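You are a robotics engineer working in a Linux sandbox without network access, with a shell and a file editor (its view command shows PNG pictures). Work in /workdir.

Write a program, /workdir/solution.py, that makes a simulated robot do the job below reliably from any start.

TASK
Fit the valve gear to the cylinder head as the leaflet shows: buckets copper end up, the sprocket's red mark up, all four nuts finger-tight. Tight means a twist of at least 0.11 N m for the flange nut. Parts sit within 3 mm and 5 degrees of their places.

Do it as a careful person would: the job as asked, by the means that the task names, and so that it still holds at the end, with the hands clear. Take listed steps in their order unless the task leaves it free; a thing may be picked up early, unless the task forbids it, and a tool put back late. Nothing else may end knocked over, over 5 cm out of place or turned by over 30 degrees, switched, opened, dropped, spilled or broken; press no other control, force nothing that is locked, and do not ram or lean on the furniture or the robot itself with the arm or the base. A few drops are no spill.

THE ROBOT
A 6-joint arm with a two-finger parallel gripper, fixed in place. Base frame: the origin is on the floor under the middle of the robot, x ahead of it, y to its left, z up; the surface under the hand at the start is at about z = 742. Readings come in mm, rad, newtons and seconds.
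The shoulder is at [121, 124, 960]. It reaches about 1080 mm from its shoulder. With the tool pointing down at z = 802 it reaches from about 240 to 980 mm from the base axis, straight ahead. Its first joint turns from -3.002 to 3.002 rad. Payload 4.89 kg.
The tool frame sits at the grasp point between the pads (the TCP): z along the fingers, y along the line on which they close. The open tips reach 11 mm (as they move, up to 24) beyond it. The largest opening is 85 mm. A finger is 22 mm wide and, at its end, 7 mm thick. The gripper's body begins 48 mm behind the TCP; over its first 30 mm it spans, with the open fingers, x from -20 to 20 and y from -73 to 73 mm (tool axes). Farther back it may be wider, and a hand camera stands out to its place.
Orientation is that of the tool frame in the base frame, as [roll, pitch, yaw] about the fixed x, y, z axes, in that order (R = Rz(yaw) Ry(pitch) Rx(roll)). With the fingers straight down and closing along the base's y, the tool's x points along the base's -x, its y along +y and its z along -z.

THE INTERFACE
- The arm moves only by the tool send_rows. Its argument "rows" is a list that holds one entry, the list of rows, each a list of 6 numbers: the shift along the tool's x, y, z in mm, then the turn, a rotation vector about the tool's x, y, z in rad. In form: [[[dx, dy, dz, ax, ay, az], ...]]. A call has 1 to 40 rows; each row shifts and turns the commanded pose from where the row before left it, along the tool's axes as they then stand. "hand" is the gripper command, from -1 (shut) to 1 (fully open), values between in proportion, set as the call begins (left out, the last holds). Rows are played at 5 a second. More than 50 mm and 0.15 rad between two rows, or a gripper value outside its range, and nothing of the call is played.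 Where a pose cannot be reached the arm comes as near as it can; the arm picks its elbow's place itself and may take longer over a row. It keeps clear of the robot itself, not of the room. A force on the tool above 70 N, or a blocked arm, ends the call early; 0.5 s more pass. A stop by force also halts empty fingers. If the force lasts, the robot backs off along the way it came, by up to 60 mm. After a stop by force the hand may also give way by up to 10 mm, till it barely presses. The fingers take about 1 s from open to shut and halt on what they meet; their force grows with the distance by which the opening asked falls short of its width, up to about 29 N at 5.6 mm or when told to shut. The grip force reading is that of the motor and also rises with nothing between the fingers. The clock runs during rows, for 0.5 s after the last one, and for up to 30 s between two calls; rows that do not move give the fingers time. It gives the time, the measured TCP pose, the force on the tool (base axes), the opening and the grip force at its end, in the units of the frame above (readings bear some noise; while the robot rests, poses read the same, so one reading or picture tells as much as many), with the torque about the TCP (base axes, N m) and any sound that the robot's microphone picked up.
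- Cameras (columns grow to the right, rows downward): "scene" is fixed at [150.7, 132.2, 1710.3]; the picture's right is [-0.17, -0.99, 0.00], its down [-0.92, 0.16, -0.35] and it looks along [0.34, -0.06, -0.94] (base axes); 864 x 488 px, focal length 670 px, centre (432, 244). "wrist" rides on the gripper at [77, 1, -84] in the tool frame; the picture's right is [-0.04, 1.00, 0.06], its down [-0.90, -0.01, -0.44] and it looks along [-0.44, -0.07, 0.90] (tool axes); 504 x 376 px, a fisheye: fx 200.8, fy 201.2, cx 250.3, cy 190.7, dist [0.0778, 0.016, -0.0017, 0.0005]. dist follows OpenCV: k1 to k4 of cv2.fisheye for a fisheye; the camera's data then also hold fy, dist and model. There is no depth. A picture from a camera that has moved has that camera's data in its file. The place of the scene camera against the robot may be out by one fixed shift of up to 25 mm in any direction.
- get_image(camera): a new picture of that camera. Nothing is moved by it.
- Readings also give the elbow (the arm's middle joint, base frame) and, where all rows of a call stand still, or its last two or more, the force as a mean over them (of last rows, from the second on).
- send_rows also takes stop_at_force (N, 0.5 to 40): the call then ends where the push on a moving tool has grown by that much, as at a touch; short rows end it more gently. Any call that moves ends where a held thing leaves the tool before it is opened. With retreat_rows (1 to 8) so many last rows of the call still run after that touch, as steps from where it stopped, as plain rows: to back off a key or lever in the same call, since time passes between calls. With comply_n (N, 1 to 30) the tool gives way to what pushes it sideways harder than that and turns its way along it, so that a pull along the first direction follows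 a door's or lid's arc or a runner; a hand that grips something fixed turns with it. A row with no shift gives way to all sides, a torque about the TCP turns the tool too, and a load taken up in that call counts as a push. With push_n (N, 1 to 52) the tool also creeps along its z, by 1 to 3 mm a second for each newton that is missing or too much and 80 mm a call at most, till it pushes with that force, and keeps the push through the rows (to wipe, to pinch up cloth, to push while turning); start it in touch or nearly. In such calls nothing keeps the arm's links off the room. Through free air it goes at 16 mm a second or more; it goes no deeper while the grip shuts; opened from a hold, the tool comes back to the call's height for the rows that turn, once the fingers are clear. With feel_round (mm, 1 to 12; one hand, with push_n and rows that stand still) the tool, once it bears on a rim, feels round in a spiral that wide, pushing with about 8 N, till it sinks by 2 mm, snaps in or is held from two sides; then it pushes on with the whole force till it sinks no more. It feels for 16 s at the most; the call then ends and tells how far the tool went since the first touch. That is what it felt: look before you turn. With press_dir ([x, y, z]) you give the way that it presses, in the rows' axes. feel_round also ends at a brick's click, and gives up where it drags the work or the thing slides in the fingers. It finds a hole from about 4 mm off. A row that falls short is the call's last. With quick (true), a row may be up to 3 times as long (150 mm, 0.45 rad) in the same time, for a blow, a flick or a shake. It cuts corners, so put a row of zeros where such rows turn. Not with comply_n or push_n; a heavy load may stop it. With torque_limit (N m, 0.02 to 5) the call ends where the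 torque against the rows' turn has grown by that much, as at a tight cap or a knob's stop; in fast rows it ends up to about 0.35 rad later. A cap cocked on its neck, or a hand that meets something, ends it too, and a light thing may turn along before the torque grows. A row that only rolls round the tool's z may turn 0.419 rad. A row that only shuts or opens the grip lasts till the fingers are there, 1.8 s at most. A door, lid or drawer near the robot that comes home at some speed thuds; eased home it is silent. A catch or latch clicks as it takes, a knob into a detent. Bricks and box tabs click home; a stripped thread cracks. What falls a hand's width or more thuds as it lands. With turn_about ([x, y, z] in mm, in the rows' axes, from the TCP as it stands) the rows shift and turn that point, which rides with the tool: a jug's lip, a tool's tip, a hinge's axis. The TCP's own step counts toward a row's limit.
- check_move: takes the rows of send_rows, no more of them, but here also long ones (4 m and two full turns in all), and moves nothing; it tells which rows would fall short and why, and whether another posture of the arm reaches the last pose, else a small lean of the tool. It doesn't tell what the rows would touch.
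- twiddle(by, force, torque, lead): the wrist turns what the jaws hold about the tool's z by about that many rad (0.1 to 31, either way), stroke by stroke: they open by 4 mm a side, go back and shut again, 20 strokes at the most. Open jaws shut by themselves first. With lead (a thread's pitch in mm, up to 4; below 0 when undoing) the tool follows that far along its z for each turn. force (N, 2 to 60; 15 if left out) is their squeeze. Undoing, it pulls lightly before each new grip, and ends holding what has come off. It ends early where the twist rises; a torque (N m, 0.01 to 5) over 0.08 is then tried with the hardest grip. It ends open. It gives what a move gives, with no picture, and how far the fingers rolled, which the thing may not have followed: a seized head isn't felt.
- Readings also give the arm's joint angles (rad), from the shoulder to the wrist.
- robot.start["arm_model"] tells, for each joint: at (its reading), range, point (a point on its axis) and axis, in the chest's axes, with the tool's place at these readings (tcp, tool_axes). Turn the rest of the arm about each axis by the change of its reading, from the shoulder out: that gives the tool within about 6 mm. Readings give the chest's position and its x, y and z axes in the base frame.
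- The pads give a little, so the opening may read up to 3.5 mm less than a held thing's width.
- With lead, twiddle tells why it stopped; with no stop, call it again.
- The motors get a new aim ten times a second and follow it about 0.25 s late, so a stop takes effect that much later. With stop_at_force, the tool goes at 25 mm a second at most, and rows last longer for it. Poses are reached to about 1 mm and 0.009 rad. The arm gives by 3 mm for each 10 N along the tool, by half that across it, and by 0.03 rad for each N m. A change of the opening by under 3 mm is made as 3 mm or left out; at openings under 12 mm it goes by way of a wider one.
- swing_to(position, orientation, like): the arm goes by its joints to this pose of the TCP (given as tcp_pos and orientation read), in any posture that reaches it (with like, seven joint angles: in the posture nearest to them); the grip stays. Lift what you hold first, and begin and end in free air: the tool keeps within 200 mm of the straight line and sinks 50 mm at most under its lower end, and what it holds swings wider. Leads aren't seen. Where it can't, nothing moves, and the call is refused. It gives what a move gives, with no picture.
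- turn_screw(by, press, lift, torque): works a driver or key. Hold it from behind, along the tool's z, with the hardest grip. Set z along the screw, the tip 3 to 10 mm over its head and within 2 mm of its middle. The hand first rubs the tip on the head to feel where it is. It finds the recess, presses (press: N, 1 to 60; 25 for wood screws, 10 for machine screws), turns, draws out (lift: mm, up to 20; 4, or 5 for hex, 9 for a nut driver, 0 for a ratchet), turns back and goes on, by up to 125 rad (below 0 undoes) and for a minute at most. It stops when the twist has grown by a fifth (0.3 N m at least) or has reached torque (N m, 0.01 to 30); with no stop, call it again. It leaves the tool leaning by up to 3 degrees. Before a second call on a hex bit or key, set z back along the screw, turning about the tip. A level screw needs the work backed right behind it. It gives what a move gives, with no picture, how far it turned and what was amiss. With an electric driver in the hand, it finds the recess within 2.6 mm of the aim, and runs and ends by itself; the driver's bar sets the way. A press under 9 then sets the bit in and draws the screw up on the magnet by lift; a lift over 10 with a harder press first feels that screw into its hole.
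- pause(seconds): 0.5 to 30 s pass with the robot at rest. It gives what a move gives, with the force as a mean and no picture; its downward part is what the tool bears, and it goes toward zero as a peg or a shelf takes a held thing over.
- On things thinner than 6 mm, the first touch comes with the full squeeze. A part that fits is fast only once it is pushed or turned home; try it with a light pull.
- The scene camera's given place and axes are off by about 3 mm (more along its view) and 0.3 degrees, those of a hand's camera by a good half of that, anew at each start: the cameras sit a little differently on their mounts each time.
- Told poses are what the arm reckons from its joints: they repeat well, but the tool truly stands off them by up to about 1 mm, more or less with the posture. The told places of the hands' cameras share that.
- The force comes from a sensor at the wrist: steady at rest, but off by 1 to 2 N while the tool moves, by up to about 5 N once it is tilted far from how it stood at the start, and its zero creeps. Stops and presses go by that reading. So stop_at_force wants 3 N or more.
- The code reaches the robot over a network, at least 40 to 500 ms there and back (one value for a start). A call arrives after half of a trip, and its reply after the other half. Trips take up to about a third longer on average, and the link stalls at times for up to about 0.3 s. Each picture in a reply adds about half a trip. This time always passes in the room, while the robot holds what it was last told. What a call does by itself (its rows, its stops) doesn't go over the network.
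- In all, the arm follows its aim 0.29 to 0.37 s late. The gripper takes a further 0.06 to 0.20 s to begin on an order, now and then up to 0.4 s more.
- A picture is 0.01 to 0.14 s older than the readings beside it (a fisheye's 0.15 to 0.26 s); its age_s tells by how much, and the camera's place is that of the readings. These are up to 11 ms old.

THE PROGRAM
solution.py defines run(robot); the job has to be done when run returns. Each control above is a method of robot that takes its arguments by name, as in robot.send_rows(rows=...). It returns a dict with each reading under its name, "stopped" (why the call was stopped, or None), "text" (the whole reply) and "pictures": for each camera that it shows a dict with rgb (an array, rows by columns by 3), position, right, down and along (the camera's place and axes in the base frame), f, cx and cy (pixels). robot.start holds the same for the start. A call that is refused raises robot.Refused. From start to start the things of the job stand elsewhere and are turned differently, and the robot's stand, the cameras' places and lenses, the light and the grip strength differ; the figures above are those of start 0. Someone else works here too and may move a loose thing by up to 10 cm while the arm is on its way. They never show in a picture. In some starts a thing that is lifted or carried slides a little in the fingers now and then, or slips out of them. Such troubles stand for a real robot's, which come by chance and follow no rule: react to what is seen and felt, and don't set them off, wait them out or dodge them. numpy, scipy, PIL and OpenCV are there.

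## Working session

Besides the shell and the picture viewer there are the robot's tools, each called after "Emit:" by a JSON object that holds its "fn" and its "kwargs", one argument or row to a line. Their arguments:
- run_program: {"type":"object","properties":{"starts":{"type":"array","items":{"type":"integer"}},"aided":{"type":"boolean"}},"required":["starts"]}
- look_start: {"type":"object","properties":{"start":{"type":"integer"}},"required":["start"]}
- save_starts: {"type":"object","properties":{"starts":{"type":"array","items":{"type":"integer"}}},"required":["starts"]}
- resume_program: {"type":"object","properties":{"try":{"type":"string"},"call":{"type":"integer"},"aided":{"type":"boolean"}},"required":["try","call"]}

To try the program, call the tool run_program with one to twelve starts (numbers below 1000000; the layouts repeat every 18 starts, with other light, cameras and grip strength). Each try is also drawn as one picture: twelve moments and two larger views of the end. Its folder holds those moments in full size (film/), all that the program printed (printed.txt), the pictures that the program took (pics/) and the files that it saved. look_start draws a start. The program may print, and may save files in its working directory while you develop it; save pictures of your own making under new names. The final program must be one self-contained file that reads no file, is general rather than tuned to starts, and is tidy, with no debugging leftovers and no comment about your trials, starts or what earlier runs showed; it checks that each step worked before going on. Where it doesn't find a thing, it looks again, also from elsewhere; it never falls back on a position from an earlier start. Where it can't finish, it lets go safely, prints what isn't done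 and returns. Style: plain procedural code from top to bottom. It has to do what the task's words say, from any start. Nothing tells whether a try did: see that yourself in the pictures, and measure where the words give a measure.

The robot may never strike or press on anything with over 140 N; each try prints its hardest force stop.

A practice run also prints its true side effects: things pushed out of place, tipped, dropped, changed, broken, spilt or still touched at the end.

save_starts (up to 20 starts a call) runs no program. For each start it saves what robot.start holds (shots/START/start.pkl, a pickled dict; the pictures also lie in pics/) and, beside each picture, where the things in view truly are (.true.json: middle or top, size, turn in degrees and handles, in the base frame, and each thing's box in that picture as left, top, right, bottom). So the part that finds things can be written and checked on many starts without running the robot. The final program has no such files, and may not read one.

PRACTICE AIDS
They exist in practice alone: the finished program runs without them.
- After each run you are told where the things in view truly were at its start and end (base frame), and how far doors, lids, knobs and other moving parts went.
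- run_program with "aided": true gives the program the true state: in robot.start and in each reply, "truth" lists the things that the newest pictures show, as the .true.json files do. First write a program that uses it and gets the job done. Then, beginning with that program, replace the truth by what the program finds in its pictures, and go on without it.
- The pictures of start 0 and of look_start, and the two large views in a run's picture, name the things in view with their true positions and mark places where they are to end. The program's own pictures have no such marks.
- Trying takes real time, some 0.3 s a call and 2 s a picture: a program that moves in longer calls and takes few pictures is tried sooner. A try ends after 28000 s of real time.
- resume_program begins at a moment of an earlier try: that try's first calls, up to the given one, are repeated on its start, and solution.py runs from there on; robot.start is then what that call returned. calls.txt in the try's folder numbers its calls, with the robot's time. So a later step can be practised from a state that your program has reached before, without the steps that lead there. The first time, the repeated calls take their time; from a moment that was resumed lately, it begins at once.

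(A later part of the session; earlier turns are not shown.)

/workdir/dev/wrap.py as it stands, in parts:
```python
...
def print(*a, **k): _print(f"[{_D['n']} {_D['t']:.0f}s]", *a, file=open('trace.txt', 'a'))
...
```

```bash
cd /workdir && cat src/c_arm.py src/d_find.py
```

```text
# ---------------------------------------------------------------- the arm

DOWN = turn(z=PI / 2) @ turn(y=PI)  # fingers down and closing along x, camera toward the robot
TRAVEL = 105.0                      # height of the TCP that clears the studs
LANE = 45.0                         # up to this y the hand may turn without meeting a leaflet
STILL = [0.0] * 6


class Trouble(Exception):
    """A step did not work."""


def note(job, reply):
    tool = shift(*reply["tcp_pos"])
    tool[:3, :3] = Rotation.from_euler("xyz", reply["orientation"]).as_matrix()
    job.tool, job.gap = inv(job.bench) @ tool, reply["finger_gap"]


def outward(job, pose):
    return (pose[:3, 3] - carried(inv(job.bench), job.pivot)) * [1, 1, 0]


def easy_heading(job, pose):
    """The hand's heading at which the last joint stands in the middle of its range."""
    x, y, _ = outward(job, pose)
    return np.arctan2(-x, y) - np.arcsin(min(133 / np.hypot(x, y), 1))


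def posture(job, pose):
    """A tool pose as position, lean and heading, the heading within the last joint's range."""
    lean = unit(np.cross([0, 0, -1], pose[:3, 2])) * np.arccos(np.clip(-pose[2, 2], -1, 1))
    level = turn(*-lean) @ pose @ inv(DOWN)
    easy = easy_heading(job, pose)
    return np.r_[pose[:3, 3], lean[:2], easy + (np.arctan2(level[1, 0], level[0, 0]) - easy + PI) % (2 * PI) - PI]


def rows_through(job, poses, stride, spin=0.14):
    rows, here = [], job.tool
    for pose in poses:
        start, end = posture(job, here), posture(job, pose)
        way = end - start
        count = int(max(norm(way[:3]) / stride, (norm(way[3:5]) + abs(way[5])) / spin)) + 1
        for x, y, z, lean_x, lean_y, heading in np.linspace(start, end, count + 1)[1:]:
            there = shift(x, y, z) @ turn(lean_x, lean_y) @ turn(z=heading) @ DOWN
            step, here = inv(here) @ there, there
            rows.append(np.r_[step[:3, 3], turn_of(step)].tolist())
    return rows


def move(job, poses, stride=45.0, **options):
    """Goes through the poses. Returns whether a touch, if one was asked for, ended the move."""
    rows = rows_through(job, poses, stride) + [STILL] * (2 if stride > 10 else 0)
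    for first in range(0, len(rows), 40):
        reply = job.robot.send_rows(rows=[rows[first:first + 40]], **options)
        note(job, reply)
        if reply["stopped"] and "stop_at_force" in options:
            return True
        if reply["stopped"]:
            raise Trouble(f"the move was stopped: {reply['stopped']}")
    if norm(job.tool[:3, 3] - poses[-1][:3, 3]) > 15:
        raise Trouble("the arm fell short")
    return False


def can_reach(job, poses):
    return "would fall short" not in job.robot.check_move(rows=[rows_through(job, poses, 300, 0.8)])


def settle(job, pose, within=0.3):
    """The joints stop a little short of their aim: makes up for what the readings show."""
    for _ in range(5):
        if norm(job.tool[:2, 3] - pose[:2, 3]) < within and abs(job.tool[2, 3] - pose[2, 3]) < 1.5:
            return
        if move(job, [pose], 5, stop_at_force=10):
            raise Trouble("the hand met something")


def set_gap(job, gap):
    note(job, job.robot.send_rows(rows=[[STILL]], hand=float(gap / 42.5 - 1)))


def raised(pose, height=TRAVEL):
    """The pose lifted to the height, and further where the hand leans."""
    return shift(z=max(height + 60 * (1 + pose[2, 2]) - pose[2, 3], 0)) @ pose


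def in_lane(pose):
    return shift(y=min(LANE - pose[1, 3], 0)) @ pose


def route(job, pose, height=TRAVEL):
    """Straight up, then across to above the pose, turning only in the lane."""
    start, end = raised(job.tool, height), raised(pose, height)
    if norm(start[:2, 3] - end[:2, 3]) < 25 and norm(turn_of(inv(start) @ end)) < 0.3:
        return [start, end]
    return [start] + [in_lane(stop) for stop in (start, end) if stop[1, 3] > LANE] + [end]


def clearance(points, tool, gap):
    """The least distance from the points to the hand, its camera and the wrist."""
    boxes = np.vstack([hand_boxes(gap), (30, 104, -28, 28, -135, -76), (-55, 55, -55, 55, -310, -150)])
    local = carried(inv(tool), points)
    local = local[(abs(local - [25, 0, -140]) < [100, 95, 190]).all(1), None]
    beyond = np.maximum(boxes[:, 0::2] - local, local - boxes[:, 1::2])
    return (norm(np.maximum(beyond, 0), axis=2) + np.minimum(beyond.max(2), 0)).min(initial=20)


def lowest_tip(tool, gap):
    corners = [(x, y, box[5]) for box in hand_boxes(gap) for x in box[:2] for y in box[2:4]]
    return carried(tool, corners)[:, 2].min()


def look(job):
    picture = job.robot.get_image(camera="wrist")["pictures"]["wrist"]
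    view = make_view(picture, job.bench @ job.tool, job.gap, job.gains)
    return dict(view, eye=inv(job.bench) @ view["eye"] @ job.camera_fix, tool=job.tool)


def viewpoint(x, y, z, heading=0.0, tilt=0.0):
    """The tool pose that puts the hand's camera at about this place."""
    return shift(x, y, z) @ turn(z=heading) @ DOWN @ turn(y=tilt) @ shift(-80, 0, 83)


def look_from(job, pose):
    move(job, [raised(job.tool), pose] if job.tool[2, 3] < TRAVEL - 3 else [pose])
    return look(job)


# ---------------------------------------------------------------- finding things

AREA = (-400, 460, -260, 260)
SURVEY = [(290, -150), (290, 0), (40, 20), (-210, 10), (-210, -150), (40, -160)]

# The ways in which a thing can lie on a level face, the right way up first,
# each with the angle through which it has to turn before it looks the same again.
RESTS = {
    "holder": [(SAME, PI)],
    "cradle": [(SAME, PI)],
    "camshaft": [(shift(z=34), 2 * PI), (shift(z=18) @ turn(y=-0.08), 2 * PI)],
    "pipe": [(shift(z=33), PI), (shift(z=5.3) @ turn(x=1.53), 2 * PI)],
    "cap": [(shift(z=9), PI), (shift(z=8) @ turn(y=PI / 2), 2 * PI), (shift(z=9) @ turn(y=PI), PI)],
    "bucket": [(shift(z=13.5), 0), (shift(z=13) @ turn(y=PI / 2), 2 * PI), (shift(z=13.5) @ turn(y=PI), 0)],
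    "nut": [(shift(z=7), 0), (shift(z=7.4) @ turn(y=1.73), 2 * PI), (shift(z=7) @ turn(y=PI), 0)],
}
LEAST_MATCH = {"head": 0.42, "leaflet": 0.35, "holder": 0.35, "cradle": 0.2, "camshaft": 0.25,
               "pipe": 0.28, "cap": 0.4, "bucket": 0.4, "nut": 0.35}


def screens(job, but=None):
    return [solid for thing in job.things if thing is not but for solid in posed(thing.pose, SHAPES[thing.kind])["solids"]]


def outline_points(kind, pose):
    return carried(pose, SHAPES[kind]["edges"][:, 0])


def obstacles(job, but=None):
    points = np.vstack(job.clutter + [outline_points(thing.kind, thing.pose) for thing in job.things if thing is not but])
    return points[np.unique(np.round(points / 4), axis=0, return_index=True)[1]]


def nearest_views(views, pose, count):
    return sorted(views, key=lambda view: norm(view["eye"][:3, 3] - pose[:3, 3]))[:count]


def head_in(view, area):
    poses = [fit([view], "head", pose, [5, 5, 15, 0, 0, 0.05], reaches=(6, 5, 4, 3, 2))
             for pose in sweep([view], "head", SAME, area, 5, cell=2.5)]
    best = max(poses, key=lambda pose: match([view], "head", pose), default=None)
    return best if poses and match([view], "head", best) > LEAST_MATCH["head"] else None


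def rebase(job, frame):
    job.bench, job.tool = job.bench @ frame, inv(frame) @ job.tool


def find_head(job):
    """Looks for the head where the scene camera shows it, then all over the bench."""
    scene = make_view(job.robot.start["pictures"]["scene"])
    guess = head_in(dict(scene, eye=inv(job.bench) @ scene["eye"]), (-800, 800, 50, 850))
    places = [turn(z=bearing) @ shift(y=540) for bearing in (0, -0.45, -0.9, -1.35, 0.45, 0.9, 1.35)]
    for place in places if guess is None else [guess] + places:
        move(job, [raised(job.tool, 310), place @ viewpoint(0, -110, 393)])
        head = head_in(look(job), np.repeat(place[:2, 3], 2) + [-260, 260, -260, 260])
        if head is not None:
            return rebase(job, head)
    raise Trouble("the cylinder head is not to be seen")


def calibrate(job):
    """Measures the head's pose, the camera's seat on the hand and the colour of the light."""
    move(job, [viewpoint(0, -80, 393)])
    views = [look_from(job, viewpoint(*spot)) for spot in (
        (0, -60, 290), (0, -10, 190), (-20, 0, 190, -1.57), (-90, 0, 170, -1.57, -0.3),
        (20, 0, 190, 1.57), (90, 0, 170, 1.57, -0.3), (0, -140, 200))]

    def arrange(values):
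        return [(dict(view, eye=view["eye"] @ nudge(values[6:])), nudge(values)) for view in views]

    values = adjust(arrange, "head", [5, 5, 10, 0.002, 0.002, 0.05, 4, 4, 4, 0.01, 0.01, 0.01],
                    reaches=(7, 6, 5, 4, 3, 3, 2, 1.5, 1.5, 1.5))
    if min(match([view], "head", pose) for view, pose in arrange(values)) < LEAST_MATCH["head"]:
        raise Trouble("the pictures of the head do not agree")
    view, head = arrange(values)[0]
    grey = sample(view["rgb"], project(view, carried(head, level_grid((-8, 8, -30, 30), 4, 0)))).mean((0, 1))
    job.gains, job.camera_fix = grey.mean() / grey, nudge(values[6:])
    rebase(job, head)
    job.things = [SimpleNamespace(kind="head", pose=SAME, loose=False)]


def roll_by_mark(views, pose):
    """The camshaft's pose, rolled so that its red mark lies where the pictures show red."""
    poses = [pose @ turn(x=roll) for roll in np.arange(-PI, PI, 0.06)]
    bar = np.array([(x, 0, z) for x in (105.5, 113.5) for z in (14, 20, 26)])
    red = [sum(likeness(sample(view["rgb"], project(view, carried(rolled, bar))), RED).sum() for view in views)
           for rolled in poses]
    return poses[np.argmax(np.roll(red, 1) + red + np.roll(red, -1))]


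def looseness(kind, pose):
    """How far a thing's pose may differ from the way that it would rest."""
    if kind == "camshaft":
        return [3, 3, 3, 0.1, 0.1, 0.05]
    return [3, 3, 0.7, 0.01, 0.01, 0 if kind in ("bucket", "nut") and abs(pose[2, 2]) > 0.9 else 0.1]


def merit(views, kind, pose, solids):
    """How sure it is that the thing lies there; zero where its edges or its colours are missing."""
    edges = match(views, kind, pose, solids)
    colour = colour_match(views, kind, pose) if kind in SPOTS else 1.0
    if edges < LEAST_MATCH[kind] or colour < (0.25 if kind != "bucket" else 0):
        return 0.0
    return edges + 0.3 * colour


def overlaps(job, kind, pose):
    """Whether a thing at this pose would reach well into one that is already known."""
    points = outline_points(kind, pose)[::5]
    core = (points + points.mean(0)) / 2
    inside = [(core @ planes[:, :3].T < planes[:, 3] + 1).all(1) for planes in screens(job)]
    return np.any(inside, 0).mean() > 0.25


def find(job, views, kind, area, count, rests, level=TABLE):
    """Adds up to count things of a kind, as the pictures show them in the area, to what is known."""
    solids, tries = screens(job), []
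    for rest, span in rests:
        cell = 2.0 if kind in ("camshaft", "cradle", "holder") else 1.5
        for pose in sweep(views, kind, shift(z=level) @ rest, area, 4 * count + 2, (0, span), cell):
            if not overlaps(job, kind, pose):
                near = nearest_views(views, pose, 3)
                pose = roll_by_mark(near, pose) if kind == "camshaft" else pose
                pose = fit(near, kind, pose, looseness(kind, pose), solids)
                tries.append((merit(near, kind, pose, solids), pose))
    found = []
    for score, pose in sorted(tries, key=lambda pair: -pair[0]):
        if score > 0 and len(found) < count and not overlaps(job, kind, pose):
            found.append(SimpleNamespace(kind=kind, pose=pose, score=score, loose=kind in SEATS))
            job.things.append(found[-1])
    return found


def chart_surroundings(job, views):
    """Notes what the hand has to keep clear of: fixtures, leaflets and the neighbours' things."""
    for kind in ("holder", "cradle"):
        find(job, views, kind, AREA, 1, RESTS[kind])
    job.clutter = [block(-97, 97, -55, -41, -40, -6)["edges"][:, 0]]
    for area in ((-800, -380, 60, 280), (-250, 250, 60, 280), (330, 800, 40, 280)):
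        for pose in sweep(views, "leaflet", shift(z=TABLE), area, 1, (-0.6, 0.6), 3):
            near = nearest_views(views, pose, 3)
            pose = fit(near, "leaflet", pose, [5, 5, 0, 0, 0, 0.05])
            if match(near, "leaflet", pose) > LEAST_MATCH["leaflet"]:
                job.clutter.append(carried(pose @ LEAFLET_LEAN, level_grid((-210, 211, 0, 301), 15, 0)).reshape(-1, 3))
    area = (-560, 620, -250, 160)
    gaudy = (abs(tints(from_above(views, area, 4, TABLE + 25))) > 0.65).astype(np.uint8)
    gaudy = cv2.morphologyEx(gaudy, cv2.MORPH_OPEN, np.ones((11, 11)))
    job.clutter.append(level_grid(area, 4, TABLE + 32)[cv2.morphologyEx(gaudy, cv2.MORPH_GRADIENT, np.ones((2, 2))) > 0])


def missing(job, kind):
    return len(SEATS[kind]) - sum(thing.kind == kind for thing in job.things)


def survey(job):
    """Looks over the whole bench and finds the parts that are not fitted yet."""
    views = [look_from(job, viewpoint(x, y, 230)) for x, y in SURVEY]
    job.things = [thing for thing in job.things if not thing.loose]
    if not job.clutter:
        chart_surroundings(job, views)
    for fallen in (False, True):
        for kind in ("camshaft", "pipe", "cap", "bucket", "nut"):
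            # The nuts beyond this job's end of the bench belong to the gearbox.
            area = (-290, *AREA[1:]) if kind == "nut" else AREA
            rests = RESTS[kind] if fallen or kind == "camshaft" else RESTS[kind][:1]
            if missing(job, kind):
                find(job, views, kind, area, missing(job, kind), rests)
```

```bash
cd /workdir && cat src/e_work.py; cat dev/wrap.py dev/build.sh dev/lib.py
```

```text
# ---------------------------------------------------------------- handling parts

# The parts' places, in the leaflet's order.
SEATS = {
    "bucket": [shift(x, 0, -5) for x in BORES],
    "pipe": [shift(0, 44.3, 15)],
    "camshaft": [shift(0, 0, 22)],
    "cap": [shift(x, 0, 31) for x in (-50, 50)],
    "nut": [shift(x, y, 47) for x, y in STUDS],
}
# How high above its seat a part first meets the head, and how high it is let go.
ENTRY = {"bucket": (18.5, 5), "pipe": (14, 0), "camshaft": (12, 0), "cap": (29, 6), "nut": (11, 7)}
# The point gripped, the jaws' angle from the part's x, the width there and how far the tips pass the point.
GRIPS = {"bucket": ((0, 0, 0), PI / 2, 26, -1.5), "pipe": ((0, 0, 22), PI / 2, 12, 7),
         "camshaft": ((5, 0, 0), PI / 2, 15, 6), "cap": ((0, 0, 0), 0, 16, 1), "nut": ((0, 0, 0), PI / 2, 14.5, 2.5)}
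TURNING_GRIPS = {"bucket": ((0, 0, 0), PI / 2, 26, 6), "pipe": ((0, 0, 10), 0, 46, 6), "camshaft": GRIPS["camshaft"],
                 "cap": ((0, 0, 0), PI / 2, 66, 6), "nut": ((0, 0, 0), PI / 2, 15, 6)}
SPARE = 11.0  # how much wider than the part the jaws open


def is_upright(pose):
    return pose[2, 2] > 0.9


def awkwardness(job, points, tool, gap):
    """A cost for a tool pose: little room round the hand, a far turn of the wrist, a lean."""
    off_heading = abs(posture(job, tool)[5] - easy_heading(job, tool))
    if off_heading > 2.7 or tool[2, 2] > -0.55:
        return np.inf
    above = raised(tool)
    stops = [tool, (tool + above) / 2, above, (above + in_lane(above)) / 2, in_lane(above)]
    room = min(clearance(points, stop, gap) for stop in stops)
    return 30 * np.exp(-room / 4) + off_heading ** 2 + 30 * (1 + tool[2, 2])


def plan(job, thing, seat):
    """Chooses how to take the thing so that the hand has room both there and at the goal."""
    kind, points = thing.kind, obstacles(job, thing)
    at, angle, width, depth = GRIPS[kind]
    leans = [turn(y=side) for side in ((0, -0.15, 0.15, -0.3, 0.3) if kind == "camshaft" else (0,))]
    goals = [seat @ turn(z=a) for a in np.arange(0, 2 * PI, {"camshaft": 2 * PI, "nut": PI / 2}.get(kind, PI))]
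    poses = [thing.pose]
    if kind in ("bucket", "nut") and abs(thing.pose[2, 2]) > 0.9:
        poses = [thing.pose @ turn(z=a) for a in np.arange(0, PI, PI / 18)]
    gap, options = width + SPARE, []
    for lean in leans:
        for flip in (0, PI):
            grip = shift(*at) @ turn(z=angle + flip) @ lean @ DOWN @ shift(z=depth - finger_reach(width))
            taking = [awkwardness(job, points, pose @ grip, gap) for pose in poses]
            giving = [awkwardness(job, points, shift(z=ENTRY[kind][1]) @ goal @ grip, gap) for goal in goals]
            options.append(SimpleNamespace(cost=min(taking) + min(giving), grip=grip, width=width,
                                           pose=poses[np.argmin(taking)], goal=goals[np.argmin(giving)]))
    for option in sorted(options, key=lambda option: option.cost):
        tool = option.pose @ option.grip
        if option.cost < np.inf and can_reach(job, route(job, tool) + [tool]):
            return option
    raise Trouble(f"there is no way to take the {kind}")


def pick(job, thing, way):
    """Takes the thing, watching it on the way down. Returns its pose in the tool frame."""
    kind, pose, solids = thing.kind, way.pose, screens(job, thing)
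    move(job, route(job, pose @ way.grip), hand=(way.width + SPARE) / 42.5 - 1)
    views = []
    for height in (None, 30):
        if height:
            move(job, [shift(z=height) @ pose @ way.grip], 25)
        views.append(look(job))
        pose = fit(views, kind, pose, looseness(kind, pose), solids)
        if match(views[-1:], kind, pose, solids) < LEAST_MATCH[kind]:
            raise Trouble(f"the {kind} is not where it was")
    thing.pose = pose
    settle(job, shift(z=20) @ pose @ way.grip, 0.5)
    if move(job, [pose @ way.grip], 3, stop_at_force=6):
        raise Trouble(f"the fingers met something beside the {kind}")
    set_gap(job, 0)
    if abs(job.gap - way.width + 0.4) > 2:
        raise Trouble(f"the jaws did not close on the {kind}")
    held = inv(way.grip)
    held[[0, 2], 3] = (inv(job.tool) @ pose)[[0, 2], 3]
    return held_as_seen(look(job), kind, held)


def held_as_seen(view, kind, held):
    view = dict(view, eye=inv(view["tool"]) @ view["eye"])
    return fit([view], kind, held, [1, 0.3, 0.3, 0.003, 0.01, 0 if kind in ("bucket", "nut") else 0.01])


def put(job, thing, way, held):
    kind = thing.kind
    entry, release = ENTRY[kind]
    tool = way.goal @ inv(held)
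    move(job, route(job, tool, 135 if kind == "pipe" else TRAVEL) + [shift(z=entry + 12) @ tool])
    view = look(job)
    held = held_as_seen(view, kind, held)
    thing.pose = job.tool @ held
    head = fit([view], "head", SAME, [1, 1, 0, 0, 0, 0], screens(job, job.things[0]), (2, 1.5, 1.5))
    tool = head @ way.goal @ inv(held)
    settle(job, shift(z=entry + 2) @ tool)
    touched = move(job, [shift(z=release - 4 * (kind == "nut")) @ tool], 2, stop_at_force=6)
    short = job.tool[2, 3] - tool[2, 3] - release
    print("put", kind, "head", head[:2, 3].round(2), "touched", touched, "short", round(short, 1), "off", (job.tool - tool)[:2, 3].round(2))
    if kind == "nut":
        tighten(job)
    else:
        set_gap(job, way.width + 8)
    move(job, [shift(z=12) @ job.tool], 5)
    move(job, [raised(job.tool)])
    thing.pose = way.goal


def tighten(job):
    for _ in range(6):
        reply = job.robot.twiddle(by=25, force=15, torque=0.17, lead=1.25)
        note(job, reply)
        print("twiddle", reply.get("fingers rolled"), reply["stopped"], job.tool[:3, 3].round(1))
        if "rose to the torque" in reply["text"]:
            return
    raise Trouble("the nut does not get tight")


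def fit_part(job, kind, seat):
    for _ in range(3):
        try:
            loose = [thing for thing in job.things if thing.kind == kind and thing.loose and is_upright(thing.pose)]
            if not loose:
                raise Trouble(f"no {kind} is to be seen")
            thing = max(loose, key=lambda thing: thing.score)
            way = plan(job, thing, seat)
            put(job, thing, way, pick(job, thing, way))
            view = look(job)
            pose = fit([view], kind, thing.pose, looseness(kind, seat), screens(job, thing))
            print("seated", kind, (pose - seat)[:3, 3].round(1), turn_of(pose @ inv(thing.pose)).round(3), round(match([view], kind, pose, screens(job, thing)), 2))
            thing.loose = False
            return
        except Trouble as trouble:
            print(trouble)
            set_gap(job, min(job.gap + 10, 85))
            survey(job)
    print(f"a {kind} could not be fitted")


def run(robot):
    start = robot.start
    job = SimpleNamespace(robot=robot, bench=shift(z=742 - TABLE) @ turn(z=-PI / 2), camera_fix=SAME, gains=1.0,
                          pivot=np.add(start["chest position"], start["arm_model"]["point"][0]), things=[], clutter=[])
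    note(job, start)
    find_head(job)
    calibrate(job)
    survey(job)
    for kind, seats in SEATS.items():
        for seat in seats:
            fit_part(job, kind, seat)


# ======== development wrapper
import pickle as _pk, time as _time, traceback as _tb
np.set_printoptions(precision=2, suppress=True, linewidth=200)
_L = []; _D = {'t': 0, 'n': 0}; _print = print
def print(*a, **k): _print(f"[{_D['n']} {_D['t']:.0f}s]", *a, file=open('trace.txt', 'a'))
class _Proxy:
    def __init__(s, r): s._r = r; s.start = r.start; s.Refused = r.Refused
    def __getattr__(s, n):
        def f(**kw):
            r = getattr(s._r, n)(**kw); _D['n'] += 1; _D['t'] = r.get('t', _D['t']); j = _D.get('job')
            e = dict(call=n, n=_D['n'], kw=kw, reply={k: v for k, v in r.items() if k != 'pictures'})
            if r.get('pictures') and j:
                e['pics'] = {c: dict(p, rgb=cv2.imencode('.png', p['rgb'])[1]) for c, p in r['pictures'].items()}
                e['job'] = dict({k: v for k, v in vars(j).items() if k not in ('robot', 'things')}, things=[dict(vars(t)) for t in j.things])
            if r.get('stopped') and n != 'twiddle': print('   stop:', r['stopped'][:60], 'F', r.get('ft_force'), 'gap', r.get('finger_gap'))
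            _L.append(e); return r
        return f
def _spy(name, show):
    g = globals().get(name)
    if g is None: return
    def f(*a, **k):
        if a and isinstance(a[0], SimpleNamespace) and hasattr(a[0], 'robot'): _D['job'] = a[0]
        r = g(*a, **k); m = show(r, *a)
        if m: print('  ', name, m)
        return r
    globals()[name] = f
def _ps(p): return f"{p[:3, 3].round(1)} {Rotation.from_matrix(p[:3, :3]).as_euler('xyz', degrees=True).round(1)}"
_spy('note', lambda *a: None)
_spy('calibrate', lambda r, j: f"{_ps(j.bench)} fix {_ps(j.camera_fix)} gains {j.gains}")
_spy('find', lambda r, j, v, k, *a: f"{k} " + ' | '.join(f"{_ps(t.pose)} {t.score:.2f}" for t in r))
_spy('plan', lambda r, j, t, *a: f"{t.kind} cost {r.cost:.1f} take {posture(j, r.pose @ r.grip)} give {posture(j, r.goal @ r.grip)} room {clearance(obstacles(j, t), r.pose @ r.grip, r.width + SPARE):.1f}")
_spy('held_as_seen', lambda r, v, k, h, *a: f"{k} at {r[:3, 3]} d {(r - h)[:3, 3]} turn {np.degrees(turn_of(r @ inv(h))).round(1)} m {match([v], k, v['tool'] @ r):.2f} gap {_D['job'].gap}")
_run = run
def run(robot):
    import warnings; warnings.simplefilter('ignore')
    try: _run(_Proxy(robot))
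    except Exception: print('CRASH', _tb.format_exc())
    print('END cpu', round(_time.process_time()))
    _pk.dump(_L, open('log.pkl', 'wb'))
cd /workdir; cat src/*.py > solution.py; [ "$1" = final ] || cat dev/wrap.py $1 >> solution.py; python3 -m py_compile solution.py; rm -rf __pycache__; wc -l solution.py
import glob, pickle, json, time, os, sys
os.environ['OMP_NUM_THREADS']='1';os.environ['OPENBLAS_NUM_THREADS']='1'
for _f in sorted(glob.glob('/workdir/src/*.py')): exec(compile(open(_f).read(), _f, 'exec'))
from g import sheet
np.set_printoptions(precision=2, suppress=True, linewidth=170)
def tool_of(r):
    T=shift(*r['tcp_pos']);T[:3,:3]=Rotation.from_euler('xyz',r['orientation']).as_matrix();return T
def vw(r,B=SAME,fix=SAME):
    p=r.get('pose',r); v=make_view(r['pictures']['wrist'],tool_of(p),p['finger_gap'])
    v['eye']=inv(B)@v['eye']@fix; v['tool']=inv(B)@v['tool']; return v
def yaw_of(T): return np.degrees(np.arctan2(T[1,0],T[0,0]))
def true_head(tr):
    pipe=[t for t in tr if t['name']=='oil pipe'][0]
    return shift(*pipe['centre'])@turn(z=np.radians(pipe['yaw']))@shift(205.4,146,19)
def overlay(v,kind,pose,size=400,screens=(),dots=True,pad=8,mask=False):
    px=project(v,carried(pose,SHAPES[kind]['edges'][:,0])); c=(px.min(0)+px.max(0))/2; h=(px.max(0)-px.min(0)).max()/2+pad
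    s=size/2/h; M=np.array([[s,0,size/2-s*c[0]],[0,s,size/2-s*c[1]]])
    rgb=v['rgb'].copy()
    if mask: rgb[v['clear']==0]+=[0,0,70]
    im=cv2.warpAffine(np.clip(rgb[:,:,::-1]*1.1,0,255).astype(np.uint8),M,(size,size),flags=cv2.INTER_CUBIC)
    if dots:
        for q in project(v,carried(pose,edges_seen(v,kind,pose,screens)[:,0])): cv2.circle(im,tuple(np.round(M@[*q,1]).astype(int)),1,(0,255,0),-1)
    return im
from scipy.spatial import cKDTree
def dimfit(kind,fn,G,inst,reaches=(3,2,2,1.5,1.5,1.5),prior=1.):
    """inst: list of dict(arr=f(v)->pairs, spread, screens); returns dims, values"""
    keys=list(G); g=np.array([G[k] for k in keys],float)+np.random.default_rng(1).uniform(.002,.02,len(keys))
    vals=[np.zeros(len(i['spread'])) for i in inst]
    for reach in reaches:
        SHAPES[kind]=fn(**dict(zip(keys,g))); P0=SHAPES[kind]['edges'][:,0]; tree=cKDTree(P0)
        D=[(fn(**dict(zip(keys,g+1e-5*e)))['edges'][:,0]-P0)/1e-5 for e in np.eye(len(g))]
        A=np.eye(len(g))*prior;b=np.zeros(len(g));back=[];allr=[]
        for i,v in zip(inst,vals):
            pairs=i['arr'](v); tr=[trace(w,p,edges_seen(w,kind,p,i.get('screens',())),reach) for w,p in pairs]
            f=lambda pairs,tr:np.concatenate([misfit(*p,t) for p,t in zip(pairs,tr)])
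            r=f(pairs,tr); sp=np.array(i['spread'],float)+1e-9
            J=np.array([(f(i['arr'](v+1e-3*e),tr)-r)/1e-3 for e in np.diag(sp)])
            ix=[tree.query(t[0])[1] if len(t[0]) else np.zeros(0,int) for t in tr]
            K=np.array([(f(pairs,[(t[0]+1e-2*d[j],t[1],t[2]) for t,j in zip(tr,ix)])-r)/1e-2 for d in D])
            w=1/(1+(r/(reach/2.5))**2); allr.append(r)
            Hi=inv((J*w)@J.T+np.eye(len(sp))); C=(K*w)@J.T; bj=(J*w)@r+v/sp
            A+=(K*w)@K.T-C@Hi@C.T; b+=(K*w)@r-C@Hi@bj; back.append((Hi,C,bj))
        dg=-np.linalg.solve(A,b); g+=dg
        for v,i,(Hi,C,bj) in zip(vals,inst,back): v-=(Hi@(bj+C.T@dg))*i['spread']
        print(reach,np.median(abs(np.concatenate(allr))).round(3),end=' | ')
    G=dict(zip(keys,g.round(2).tolist())); print(G); SHAPES[kind]=fn(**G)
    return G,vals
def screen(shape): return dict(shape,edges=shape['edges'][:0])
def above(shape,z): return dict(shape,edges=shape['edges'][shape['edges'][:,0,2]>z])
def balance(V,v0):
    g=sample(v0['rgb'],project(v0,np.array([[0,0,0],[0,30,0],[0,-30,0],[80,35,0],[-80,35,0.]]))).mean(0)
    for v in V: v['rgb']=v['rgb']*(g.mean()/g)
```

```bash
cd /workdir && cut -c1-230 runs/010_start16/printed.txt | head -120; ls runs/010_start16
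```

```text
[17 30s]    calibrate [ 446.4 -340.8  786. ] [  -0.2    0.1 -131.4] fix [-0.4  0.7  3. ] [ 0.   0.  -0.3] gains [1.06 0.97 0.97]
[29 48s]    find holder [-204.3 -144.6  -51.4] [ 0.   0.2 -0.1] 0.82
[29 48s]    find cradle 
[29 48s]    find camshaft [  43.7 -219.3  -33.8] [  2.8  -4.1 165.6] 0.69
[29 48s]    find pipe [-203.9 -144.6  -19. ] [ 0.1  0.1 -1. ] 0.86
[29 48s]    find cap [202.7 -15.1 -42.3] [ 0.2  0.1 -0.1] 0.99 | [246.9 176.  -41.5] [ -0.2  -0.5 141.5] 0.88
[29 48s]    find bucket [-160.2    5.7  -38.2] [0.1 0.1 0. ] 0.87 | [-134.5 -133.6  -38.1] [-0.   0.1 -0. ] 0.86 | [-217.7   31.2  -38.3] [0.3 0.2 0. ] 0.85 | [-293.2  -98.2  -38.8] [0.2 0.2 0. ] 0.78
[29 48s]    find nut [222.1 -87.  -44.8] [ 0. -0. -0.] 0.86 | [142.9 -19.7 -44.3] [-0. -0.  0.] 0.84 | [-74.2 -72.7 -44.6] [0.1 0.  0. ] 0.80
[29 48s]    find nut [-23.4  85.2 -45. ] [-180.   -0.  180.] 0.75
[30 48s]    plan bucket cost 16.2 take [-160.18    5.66  -12.74    0.      0.     -0.  ] give [-75.     0.    20.5   -0.    -0.    -1.57] room 13.1
[38 70s]    held_as_seen bucket at [-0.96  0.1  25.14] d [-0.88  0.1   0.05] turn [0.  0.1 0. ] m 0.69 gap 25.6
[39 73s]    stop: stopped in row 11: the held thing left the tool; the command F [0.3, 1.1, 0.4] gap 0.0
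[39 73s] the move was stopped: stopped in row 11: the held thing left the tool; the commanded pose is now the measured one
[52 91s]    find camshaft [  43.7 -219.4  -33.9] [  2.9  -4.1 165.7] 0.70
[52 91s]    find pipe [-204.2 -144.8  -19.1] [ 0.   0.1 -0.3] 0.86
[52 91s]    find cap [202.9 -15.1 -41.9] [ 0.  0. -0.] 1.00 | [247.2 175.6 -41.5] [  0.1  -0.2 141.1] 0.91
[52 91s]    find bucket [-217.8   31.   -38.6] [0.1 0.2 0. ] 0.85 | [-134.5 -133.8  -38.1] [0.1 0.2 0. ] 0.85 | [-109.5    2.4  -37.1] [-0.   0.1 -0. ] 0.80 | [-293.3  -98.4  -38.8] [0.1 0.2 0. ] 0.76
[52 91s]    find nut [222.1 -86.6 -44.6] [-0. -0.  0.] 0.85 | [143.2 -19.7 -43.9] [ 0. -0. -0.] 0.83 | [-73.8 -72.9 -44.8] [0.  0.1 0. ] 0.82 | [-24.3  84.  -44.9] [ 0. -0. -0.] 0.65
[53 91s]    plan bucket cost 15.3 take [-217.65   30.99  -13.11    0.      0.      0.17] give [-75.     0.    20.5   -0.    -0.    -1.57] room 20.0
[61 110s]    held_as_seen bucket at [-0.17 -0.02 25.69] d [-0.33 -0.02  0.03] turn [0.  0.1 0. ] m 0.64 gap 25.6
[63 115s]    held_as_seen bucket at [-0.06  0.22 25.68] d [ 0.12  0.23 -0.01] turn [ 0.   0.1 -0. ] m 0.68 gap 25.6
[69 123s] put bucket head [0.51 0.18] touched False short -0.6 off [0.16 0.37]
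[73 127s] seated bucket [ 0.3  0.2 -0.2] [ 0. -0.  0.] 0.84
[74 127s]    plan bucket cost 16.9 take [-134.41 -133.83  -12.63    0.      0.     -1.05] give [-25.     0.    20.5   -0.    -0.    -1.57] room 18.4
[82 138s]    held_as_seen bucket at [ 0.69 -0.05 25.23] d [ 0.17 -0.05  0.13] turn [-0.   0.1  0. ] m 0.60 gap 25.6
[83 140s]    stop: stopped in row 4: the held thing left the tool; the commande F [0.3, 1.4, 0.4] gap 0.0
[83 140s] the move was stopped: stopped in row 4: the held thing left the tool; the commanded pose is now the measured one
[96 158s]    find camshaft [  43.7 -219.5  -33.9] [  3.3  -4.3 165.7] 0.70
[96 158s]    find pipe [-204.1 -144.8  -19. ] [-0.   0.1  0. ] 0.88
[96 158s]    find cap [202.7 -15.1 -42.4] [ 0.2 -0.  -0.1] 0.99 | [247.  175.9 -42. ] [  0.   -0.3 141. ] 0.92
[96 158s]    find bucket [-113.2 -158.1  -38.3] [-0.1 -0.1  0. ] 0.86 | [-109.3    2.5  -37.2] [-0.  0. -0.] 0.77 | [-292.9  -98.5  -38.7] [0.1 0.2 0. ] 0.77
[96 158s]    find nut [222.1 -86.9 -44.9] [-0. -0.  0.] 0.88 | [143.  -19.6 -44.3] [ 0.  -0.1 -0. ] 0.82 | [-73.8 -72.7 -44.8] [ 0. -0. -0.] 0.82
[96 158s]    find nut [-23.4  85.4 -45. ] [-179.9   -0.   180. ] 0.75
[97 158s]    plan bucket cost 15.9 take [-113.22 -158.08  -12.81   -0.     -0.      0.35] give [-25.     0.    20.5   -0.    -0.    -1.57] room 19.3
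[105 176s]    held_as_seen bucket at [-0.25 -0.1  26.17] d [-0.31 -0.1   0.07] turn [0.  0.1 0. ] m 0.64 gap 26.0
[107 182s]    held_as_seen bucket at [-0.2   0.15 26.26] d [0.05 0.25 0.1 ] turn [ 0.  -0.1 -0. ] m 0.62 gap 25.6
[113 190s] put bucket head [0.33 0.16] touched False short -0.6 off [ 0.41 -0.42]
[117 195s] seated bucket [ 0.6  0.2 -0.3] [-0.  0.  0.] 0.78
[118 195s]    plan bucket cost 40.0 take [-109.25    2.54  -11.73   -0.      0.     -1.57] give [25.    0.   20.5  -0.   -0.   -1.57] room 1.0
[126 205s]    held_as_seen bucket at [-1.43  0.   25.43] d [-1.36  0.   -0.26] turn [0.  0.1 0. ] m 0.71 gap 25.6
[128 208s]    held_as_seen bucket at [-1.63 -0.02 25.25] d [-0.2  -0.03 -0.17] turn [ 0. -0. -0.] m 0.63 gap 25.6
[134 217s]    stop: stopped in row 6: the force on the tool changed by as much a F [-0.2, 0.1, 1.2] gap 25.6
[134 217s] put bucket head [0.27 0.02] touched True short 10.3 off [-0.05 -0.12]
[138 221s] seated bucket [-4.4  0.7 -0.1] [-0. -0.  0.] 0.25
[139 221s]    plan bucket cost 15.2 take [-292.83  -98.51  -13.16    0.      0.      0.35] give [75.    0.   20.5  -0.   -0.   -1.57] room 20.0
[143 228s] the bucket is not where it was
[156 248s]    find camshaft [  43.4 -219.4  -34. ] [  3.   -4.2 165.6] 0.68
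[156 248s]    find pipe [-204.  -144.6  -19. ] [ 0.1  0.1 -0.5] 0.88
[156 248s]    find cap [202.9 -15.1 -42. ] [ 0.1 -0.  -0.1] 0.99 | [246.9 176.  -41.1] [ -0.2  -0.5 141.4] 0.89
[156 248s]    find bucket [-250.6  -51.3  -38.8] [ 0.1 -0.  -0. ] 0.92
[156 248s]    find nut [222.  -86.6 -44.8] [0.1 0.  0. ] 0.86 | [143.2 -19.6 -44.1] [-0. -0.  0.] 0.83 | [-73.9 -72.8 -44.6] [0. 0. 0.] 0.80
[156 248s]    find nut [-23.2  85.1 -45. ] [-180.    0. -180.] 0.75
[157 248s]    plan bucket cost 15.2 take [-250.64  -51.37  -13.3     0.     -0.      0.17] give [75.    0.   20.5  -0.   -0.   -1.57] room 20.0
[165 268s]    held_as_seen bucket at [-0.31  0.11 25.68] d [-0.5   0.11  0.03] turn [0.  0.2 0. ] m 0.66 gap 26.0
[167 273s]    held_as_seen bucket at [-0.04  0.11 25.8 ] d [ 0.27 -0.    0.12] turn [-0. -0.  0.] m 0.59 gap 26.0
[173 281s] put bucket head [0.22 0.14] touched False short -0.5 off [ 0.36 -0.07]
[177 286s] seated bucket [ 0.5  0.2 -0.4] [0. 0. 0.] 0.79
[178 286s]    plan pipe cost 4.1 take [-204.   -144.7    19.98    0.      0.      1.56] give [-0.   44.3  54.   -0.   -0.   -1.57] room 20.0
[186 301s]    held_as_seen pipe at [ 0.63  0.12 39.3 ] d [0.43 0.12 0.03] turn [ 0.  -0.2  0.1] m 0.55 gap 12.0
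[188 308s]    held_as_seen pipe at [ 0.54  0.1  39.3 ] d [-0.09 -0.02 -0.  ] turn [-0.  -0.2 -0. ] m 0.76 gap 12.0
[194 316s] put pipe head [0.06 0.32] touched False short 1.1 off [-0.06 -0.46]
[198 321s] seated pipe [ 0.4 -0.2 -0.1] [-0. -0.  0.] 0.65
[199 321s]    plan camshaft cost 9.2 take [  40.13 -217.54  -15.67   -0.03    0.08   -1.82] give [ 5.   -0.   40.    0.    0.    1.57] room 20.0
[211 336s]    held_as_seen camshaft at [-5.17  0.32 18.74] d [-0.04  0.32 -0.24] turn [ 0.  -0.2 -0. ] m 0.52 gap 14.8
[213 344s]    held_as_seen camshaft at [-5.2   0.04 18.78] d [-0.03 -0.28  0.04] turn [-0.  -2.5 -0.2] m 0.53 gap 14.8
[217 349s]    stop: stopped in row 3: the force on the tool changed by as much a F [0.7, 0.6, -2.9] gap 14.8
[217 349s] put camshaft head [-0.05 -0.13] touched True short 13.7 off [-0.37 -0.01]
[221 354s] seated camshaft [ 1.8 -0.4  2.6] [-0.01  0.03 -0.02] 0.17
[222 354s]    plan cap cost 15.9 take [202.85 -15.16 -19.     0.    -0.    -0.  ] give [-50.  -0.  54.   0.  -0.   0.] room 20.0
[230 366s]    held_as_seen cap at [-0.06  0.17 22.6 ] d [-0.17  0.17 -0.02] turn [ 0.  -0.2  0.2] m 0.68 gap 16.0
[232 370s]    held_as_seen cap at [-0.05  0.23 22.61] d [0.01 0.06 0.01] turn [-0.  -0.1  0.2] m 0.60 gap 16.0
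[238 380s] put cap head [0.12 0.01] touched False short 0.6 off [-0.09  0.12]
[242 384s] seated cap [ 0.1  0.  -0.1] [-0.  0.  0.] 0.55
[243 384s]    plan cap cost 522.9 take [247.04 175.8  -18.07   0.01   0.    -0.67] give [50. -0. 54.  0. -0.  0.] room -11.3
[251 396s]    held_as_seen cap at [-0.34  0.1  23.68] d [-0.31  0.1   0.  ] turn [ 0.  -0.2 -0.1] m 0.69 gap 16.0
[253 400s]    held_as_seen cap at [ 0.32  0.17 23.78] d [0.66 0.07 0.1 ] turn [ 0.  -0.1 -0.1] m 0.48 gap 16.0
[259 409s]    stop: stopped in row 13: the force on the tool changed by as much  F [0.7, 0.9, 0.9] gap 16.0
[259 409s] put cap head [ 0.27 -0.42] touched True short 4.4 off [ 0.03 -0.15]
[263 413s] seated cap [1.1 3.3 0.1] [-0.    0.    0.01] 0.51
[264 413s]    plan nut cost 3.4 take [222.   -86.64 -23.33   0.     0.    -1.05] give [-50.  -24.   68.5   0.   -0.    0. ] room 20.0
[276 429s]    held_as_seen nut at [-0.42  0.06 21.27] d [-0.31  0.06 -0.02] turn [0. 0. 0.] m 0.56 gap 14.8
[278 433s]    held_as_seen nut at [-0.63 -0.02 21.23] d [-0.21 -0.08 -0.04] turn [0.  0.1 0. ] m 0.63 gap 14.8
[280 437s]    stop: stopped in row 5: the force on the tool changed by as much a F [0.5, 0.1, 0.0] gap 14.8
[280 437s] put nut head [-0.03 -0.09] touched True short 0.3 off [0.22 0.44]
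[281 499s] twiddle 18.5 None [-49.8 -24.5  71.8]
[282 558s] twiddle 15.708 None [-49.7 -24.1  68.4]
[283 591s] twiddle 3.578 the twist at the wrist rose to the torque asked for [-49.7 -24.   68.4]
[286 594s] seated nut [0.3 0.3 0.1] [-0.  0.  0.] 0.6
[287 594s]    plan nut cost 19.2 take [143.18 -19.6  -22.56  -0.    -0.     1.4 ] give [-50.   24.   68.5   0.   -0.    0. ] room 3.5
[298 611s]    held_as_seen nut at [-0.04  0.02 21.45] d [-0.02  0.02 -0.02] turn [-0. -0.  0.] m 0.45 gap 14.4
[300 615s]    held_as_seen nut at [-0.52  0.04 21.42] d [-0.48  0.03 -0.03] turn [-0.  0. -0.] m 0.53 gap 14.4
[306 623s]    stop: stopped in row 4: the force on the tool changed by as much a F [0.3, 0.3, 0.6] gap 13.2
[306 623s] put nut head [0.08 0.12] touched True short 1.5 off [0.39 0.1 ]
[307 685s] twiddle 18.5 None [-49.5  24.5  73.3]
[308 745s] twiddle 15.708 None [-49.5  23.6  71. ]
[309 777s] twiddle 3.56 the twist at the wrist rose to the torque asked for [-49.5  23.1  70.5]
[312 780s] seated nut [0.2 0.3 0.1] [-0.  0.  0.] 0.63
[313 780s]    plan nut cost 34.7 take [-73.86 -72.8  -23.1    0.     0.    -0.  ] give [ 50.  -24.   68.5   0.   -0.   -0. ] room -0.2
[321 791s]    held_as_seen nut at [-1.15  0.02 22.57] d [-0.4   0.02 -0.03] turn [-0.  0.  0.] m 0.67 gap 12.8
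[323 794s]    held_as_seen nut at [-1.31 -0.02 22.54] d [-0.16 -0.04 -0.03] turn [-0.  0. -0.] m 0.62 gap 12.8
[329 802s]    stop: stopped in row 5: the force on the tool changed by as much a F [0.2, 0.1, 1.0] gap 12.8
[329 802s] put nut head [ 0.53 -0.18] touched True short 2.2 off [-0.49  0.43]
[330 864s] twiddle 18.675 None [ 49.9 -23.6  80.3]
[331 924s] twiddle 15.708 None [ 49.7 -24.3  77.9]
[332 984s] twiddle 15.708 None [ 50.1 -24.4  74.5]
[333 1027s] twiddle 6.318 the twist at the wrist rose to the torque asked for [ 49.8 -24.2  73.1]
[336 1030s] seated nut [-0.2  0.4  0.2] [0. 0. 0.] 0.56
[336 1030s] no nut is to be seen
[349 1048s]    find nut 
[349 1048s]    find nut [-23.2  85.2 -44.9] [-180.   -0.  180.] 0.74
[349 1048s] no nut is to be seen
[362 1066s]    find nut 
[362 1066s]    find nut [-23.6  85.3 -45. ] [-180.   -0.  180.] 0.78
[362 1066s] no nut is to be seen
[375 1085s]    find nut 
[375 1085s]    find nut [-23.   84.9 -44.9] [-180.   -0.  180.] 0.74
[375 1085s] a nut could not be fitted
[375 1085s] END cpu 43
calls.txt
film
film.png
log.pkl
pics
printed.txt
solution.py
```

```bash
cd /workdir && cat > dev/t9.py <<'E'
import pickle,sys
for s in (1,13,16):
    L=pickle.load(open(f'runs/010_start{s}/log.pkl','rb'))
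    tr=[e['reply']['truth'] for e in L if e['reply'].get('truth')]
    print(s,len(L),len(tr))
    for t in tr[-1]: print('  ',{k:v for k,v in t.items() if k not in('box','boxes')})
    break
E
python3 dev/t9.py | cut -c1-260
```

```text
1 279 279
   {'name': 'tappet bucket', 'centre': [385.0, -464.0, 788.0], 'size': [26.0, 26.0, 27.0], 'yaw': 48.0, 'tilt': 0, 'foot_top_z': [774.0, 801.0]}
   {'name': 'tappet bucket', 'centre': [421.0, -429.0, 788.0], 'size': [26.0, 26.0, 27.0], 'yaw': 55.0, 'tilt': 0, 'foot_top_z': [774.0, 801.0]}
   {'name': 'tappet bucket', 'centre': [457.0, -394.0, 788.0], 'size': [26.0, 26.0, 27.0], 'yaw': 32.0, 'tilt': 0, 'foot_top_z': [774.0, 801.0]}
   {'name': 'tappet bucket', 'centre': [493.0, -360.0, 788.0], 'size': [26.0, 26.0, 27.0], 'yaw': 123.0, 'tilt': 0, 'foot_top_z': [774.0, 801.0]}
   {'name': 'camshaft', 'centre': [431.0, -420.0, 814.0], 'size': [203.0, 54.0, 54.0], 'yaw': -136.0, 'tilt': 4, 'foot_top_z': [785.0, 842.0]}
   {'name': 'bearing cap', 'centre': [403.0, -447.0, 823.0], 'size': [16.0, 66.0, 18.0], 'yaw': 45.0, 'tilt': 0, 'foot_top_z': [814.0, 832.0]}
   {'name': 'bearing cap', 'centre': [475.0, -377.0, 823.0], 'size': [16.0, 66.0, 18.0], 'yaw': 44.0, 'tilt': 0, 'foot_top_z': [814.0, 832.0]}
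   {'name': 'oil pipe', 'centre': [470.0, -443.0, 807.0], 'size': [47.0, 12.0, 58.0], 'yaw': 44.0, 'tilt': 0, 'foot_top_z': [778.0, 836.0]}
   {'name': 'flange nut', 'centre': [458.0, -360.0, 839.0], 'size': [17.0, 17.0, 14.0], 'yaw': 151.0, 'tilt': 0, 'foot_top_z': [832.0, 846.0]}
   {'name': 'flange nut', 'centre': [491.0, -394.0, 839.0], 'size': [17.0, 17.0, 14.0], 'yaw': -91.0, 'tilt': 0, 'foot_top_z': [832.0, 846.0]}
   {'name': 'flange nut', 'centre': [420.0, -464.0, 839.0], 'size': [17.0, 17.0, 14.0], 'yaw': -88.0, 'tilt': 0, 'foot_top_z': [832.0, 846.0]}
   {'name': 'flange nut', 'centre': [386.0, -429.0, 839.0], 'size': [17.0, 17.0, 14.0], 'yaw': 15.0, 'tilt': 0, 'foot_top_z': [832.0, 846.0]}
   {'name': 'valve gear leaflet', 'centre': [646.0, -552.0, 873.0], 'size': [420.0, 193.0, 265.0], 'yaw': -132.0, 'tilt': 0, 'foot_top_z': [740.0, 1005.0]}
   {'name': 'scrap tray', 'centre': [172.0, -622.0, 755.0], 'size': [110.0, 140.0, 30.0], 'yaw': -130.0, 'tilt': 0, 'foot_top_z': [740.0, 770.0]}
   {'name': 'large yellow gear', 'centre': [622.0, -135.0, 747.0], 'size': [50.0, 50.0, 14.0], 'yaw': 173.0, 'tilt': 0, 'foot_top_z': [740.0, 754.0]}
```

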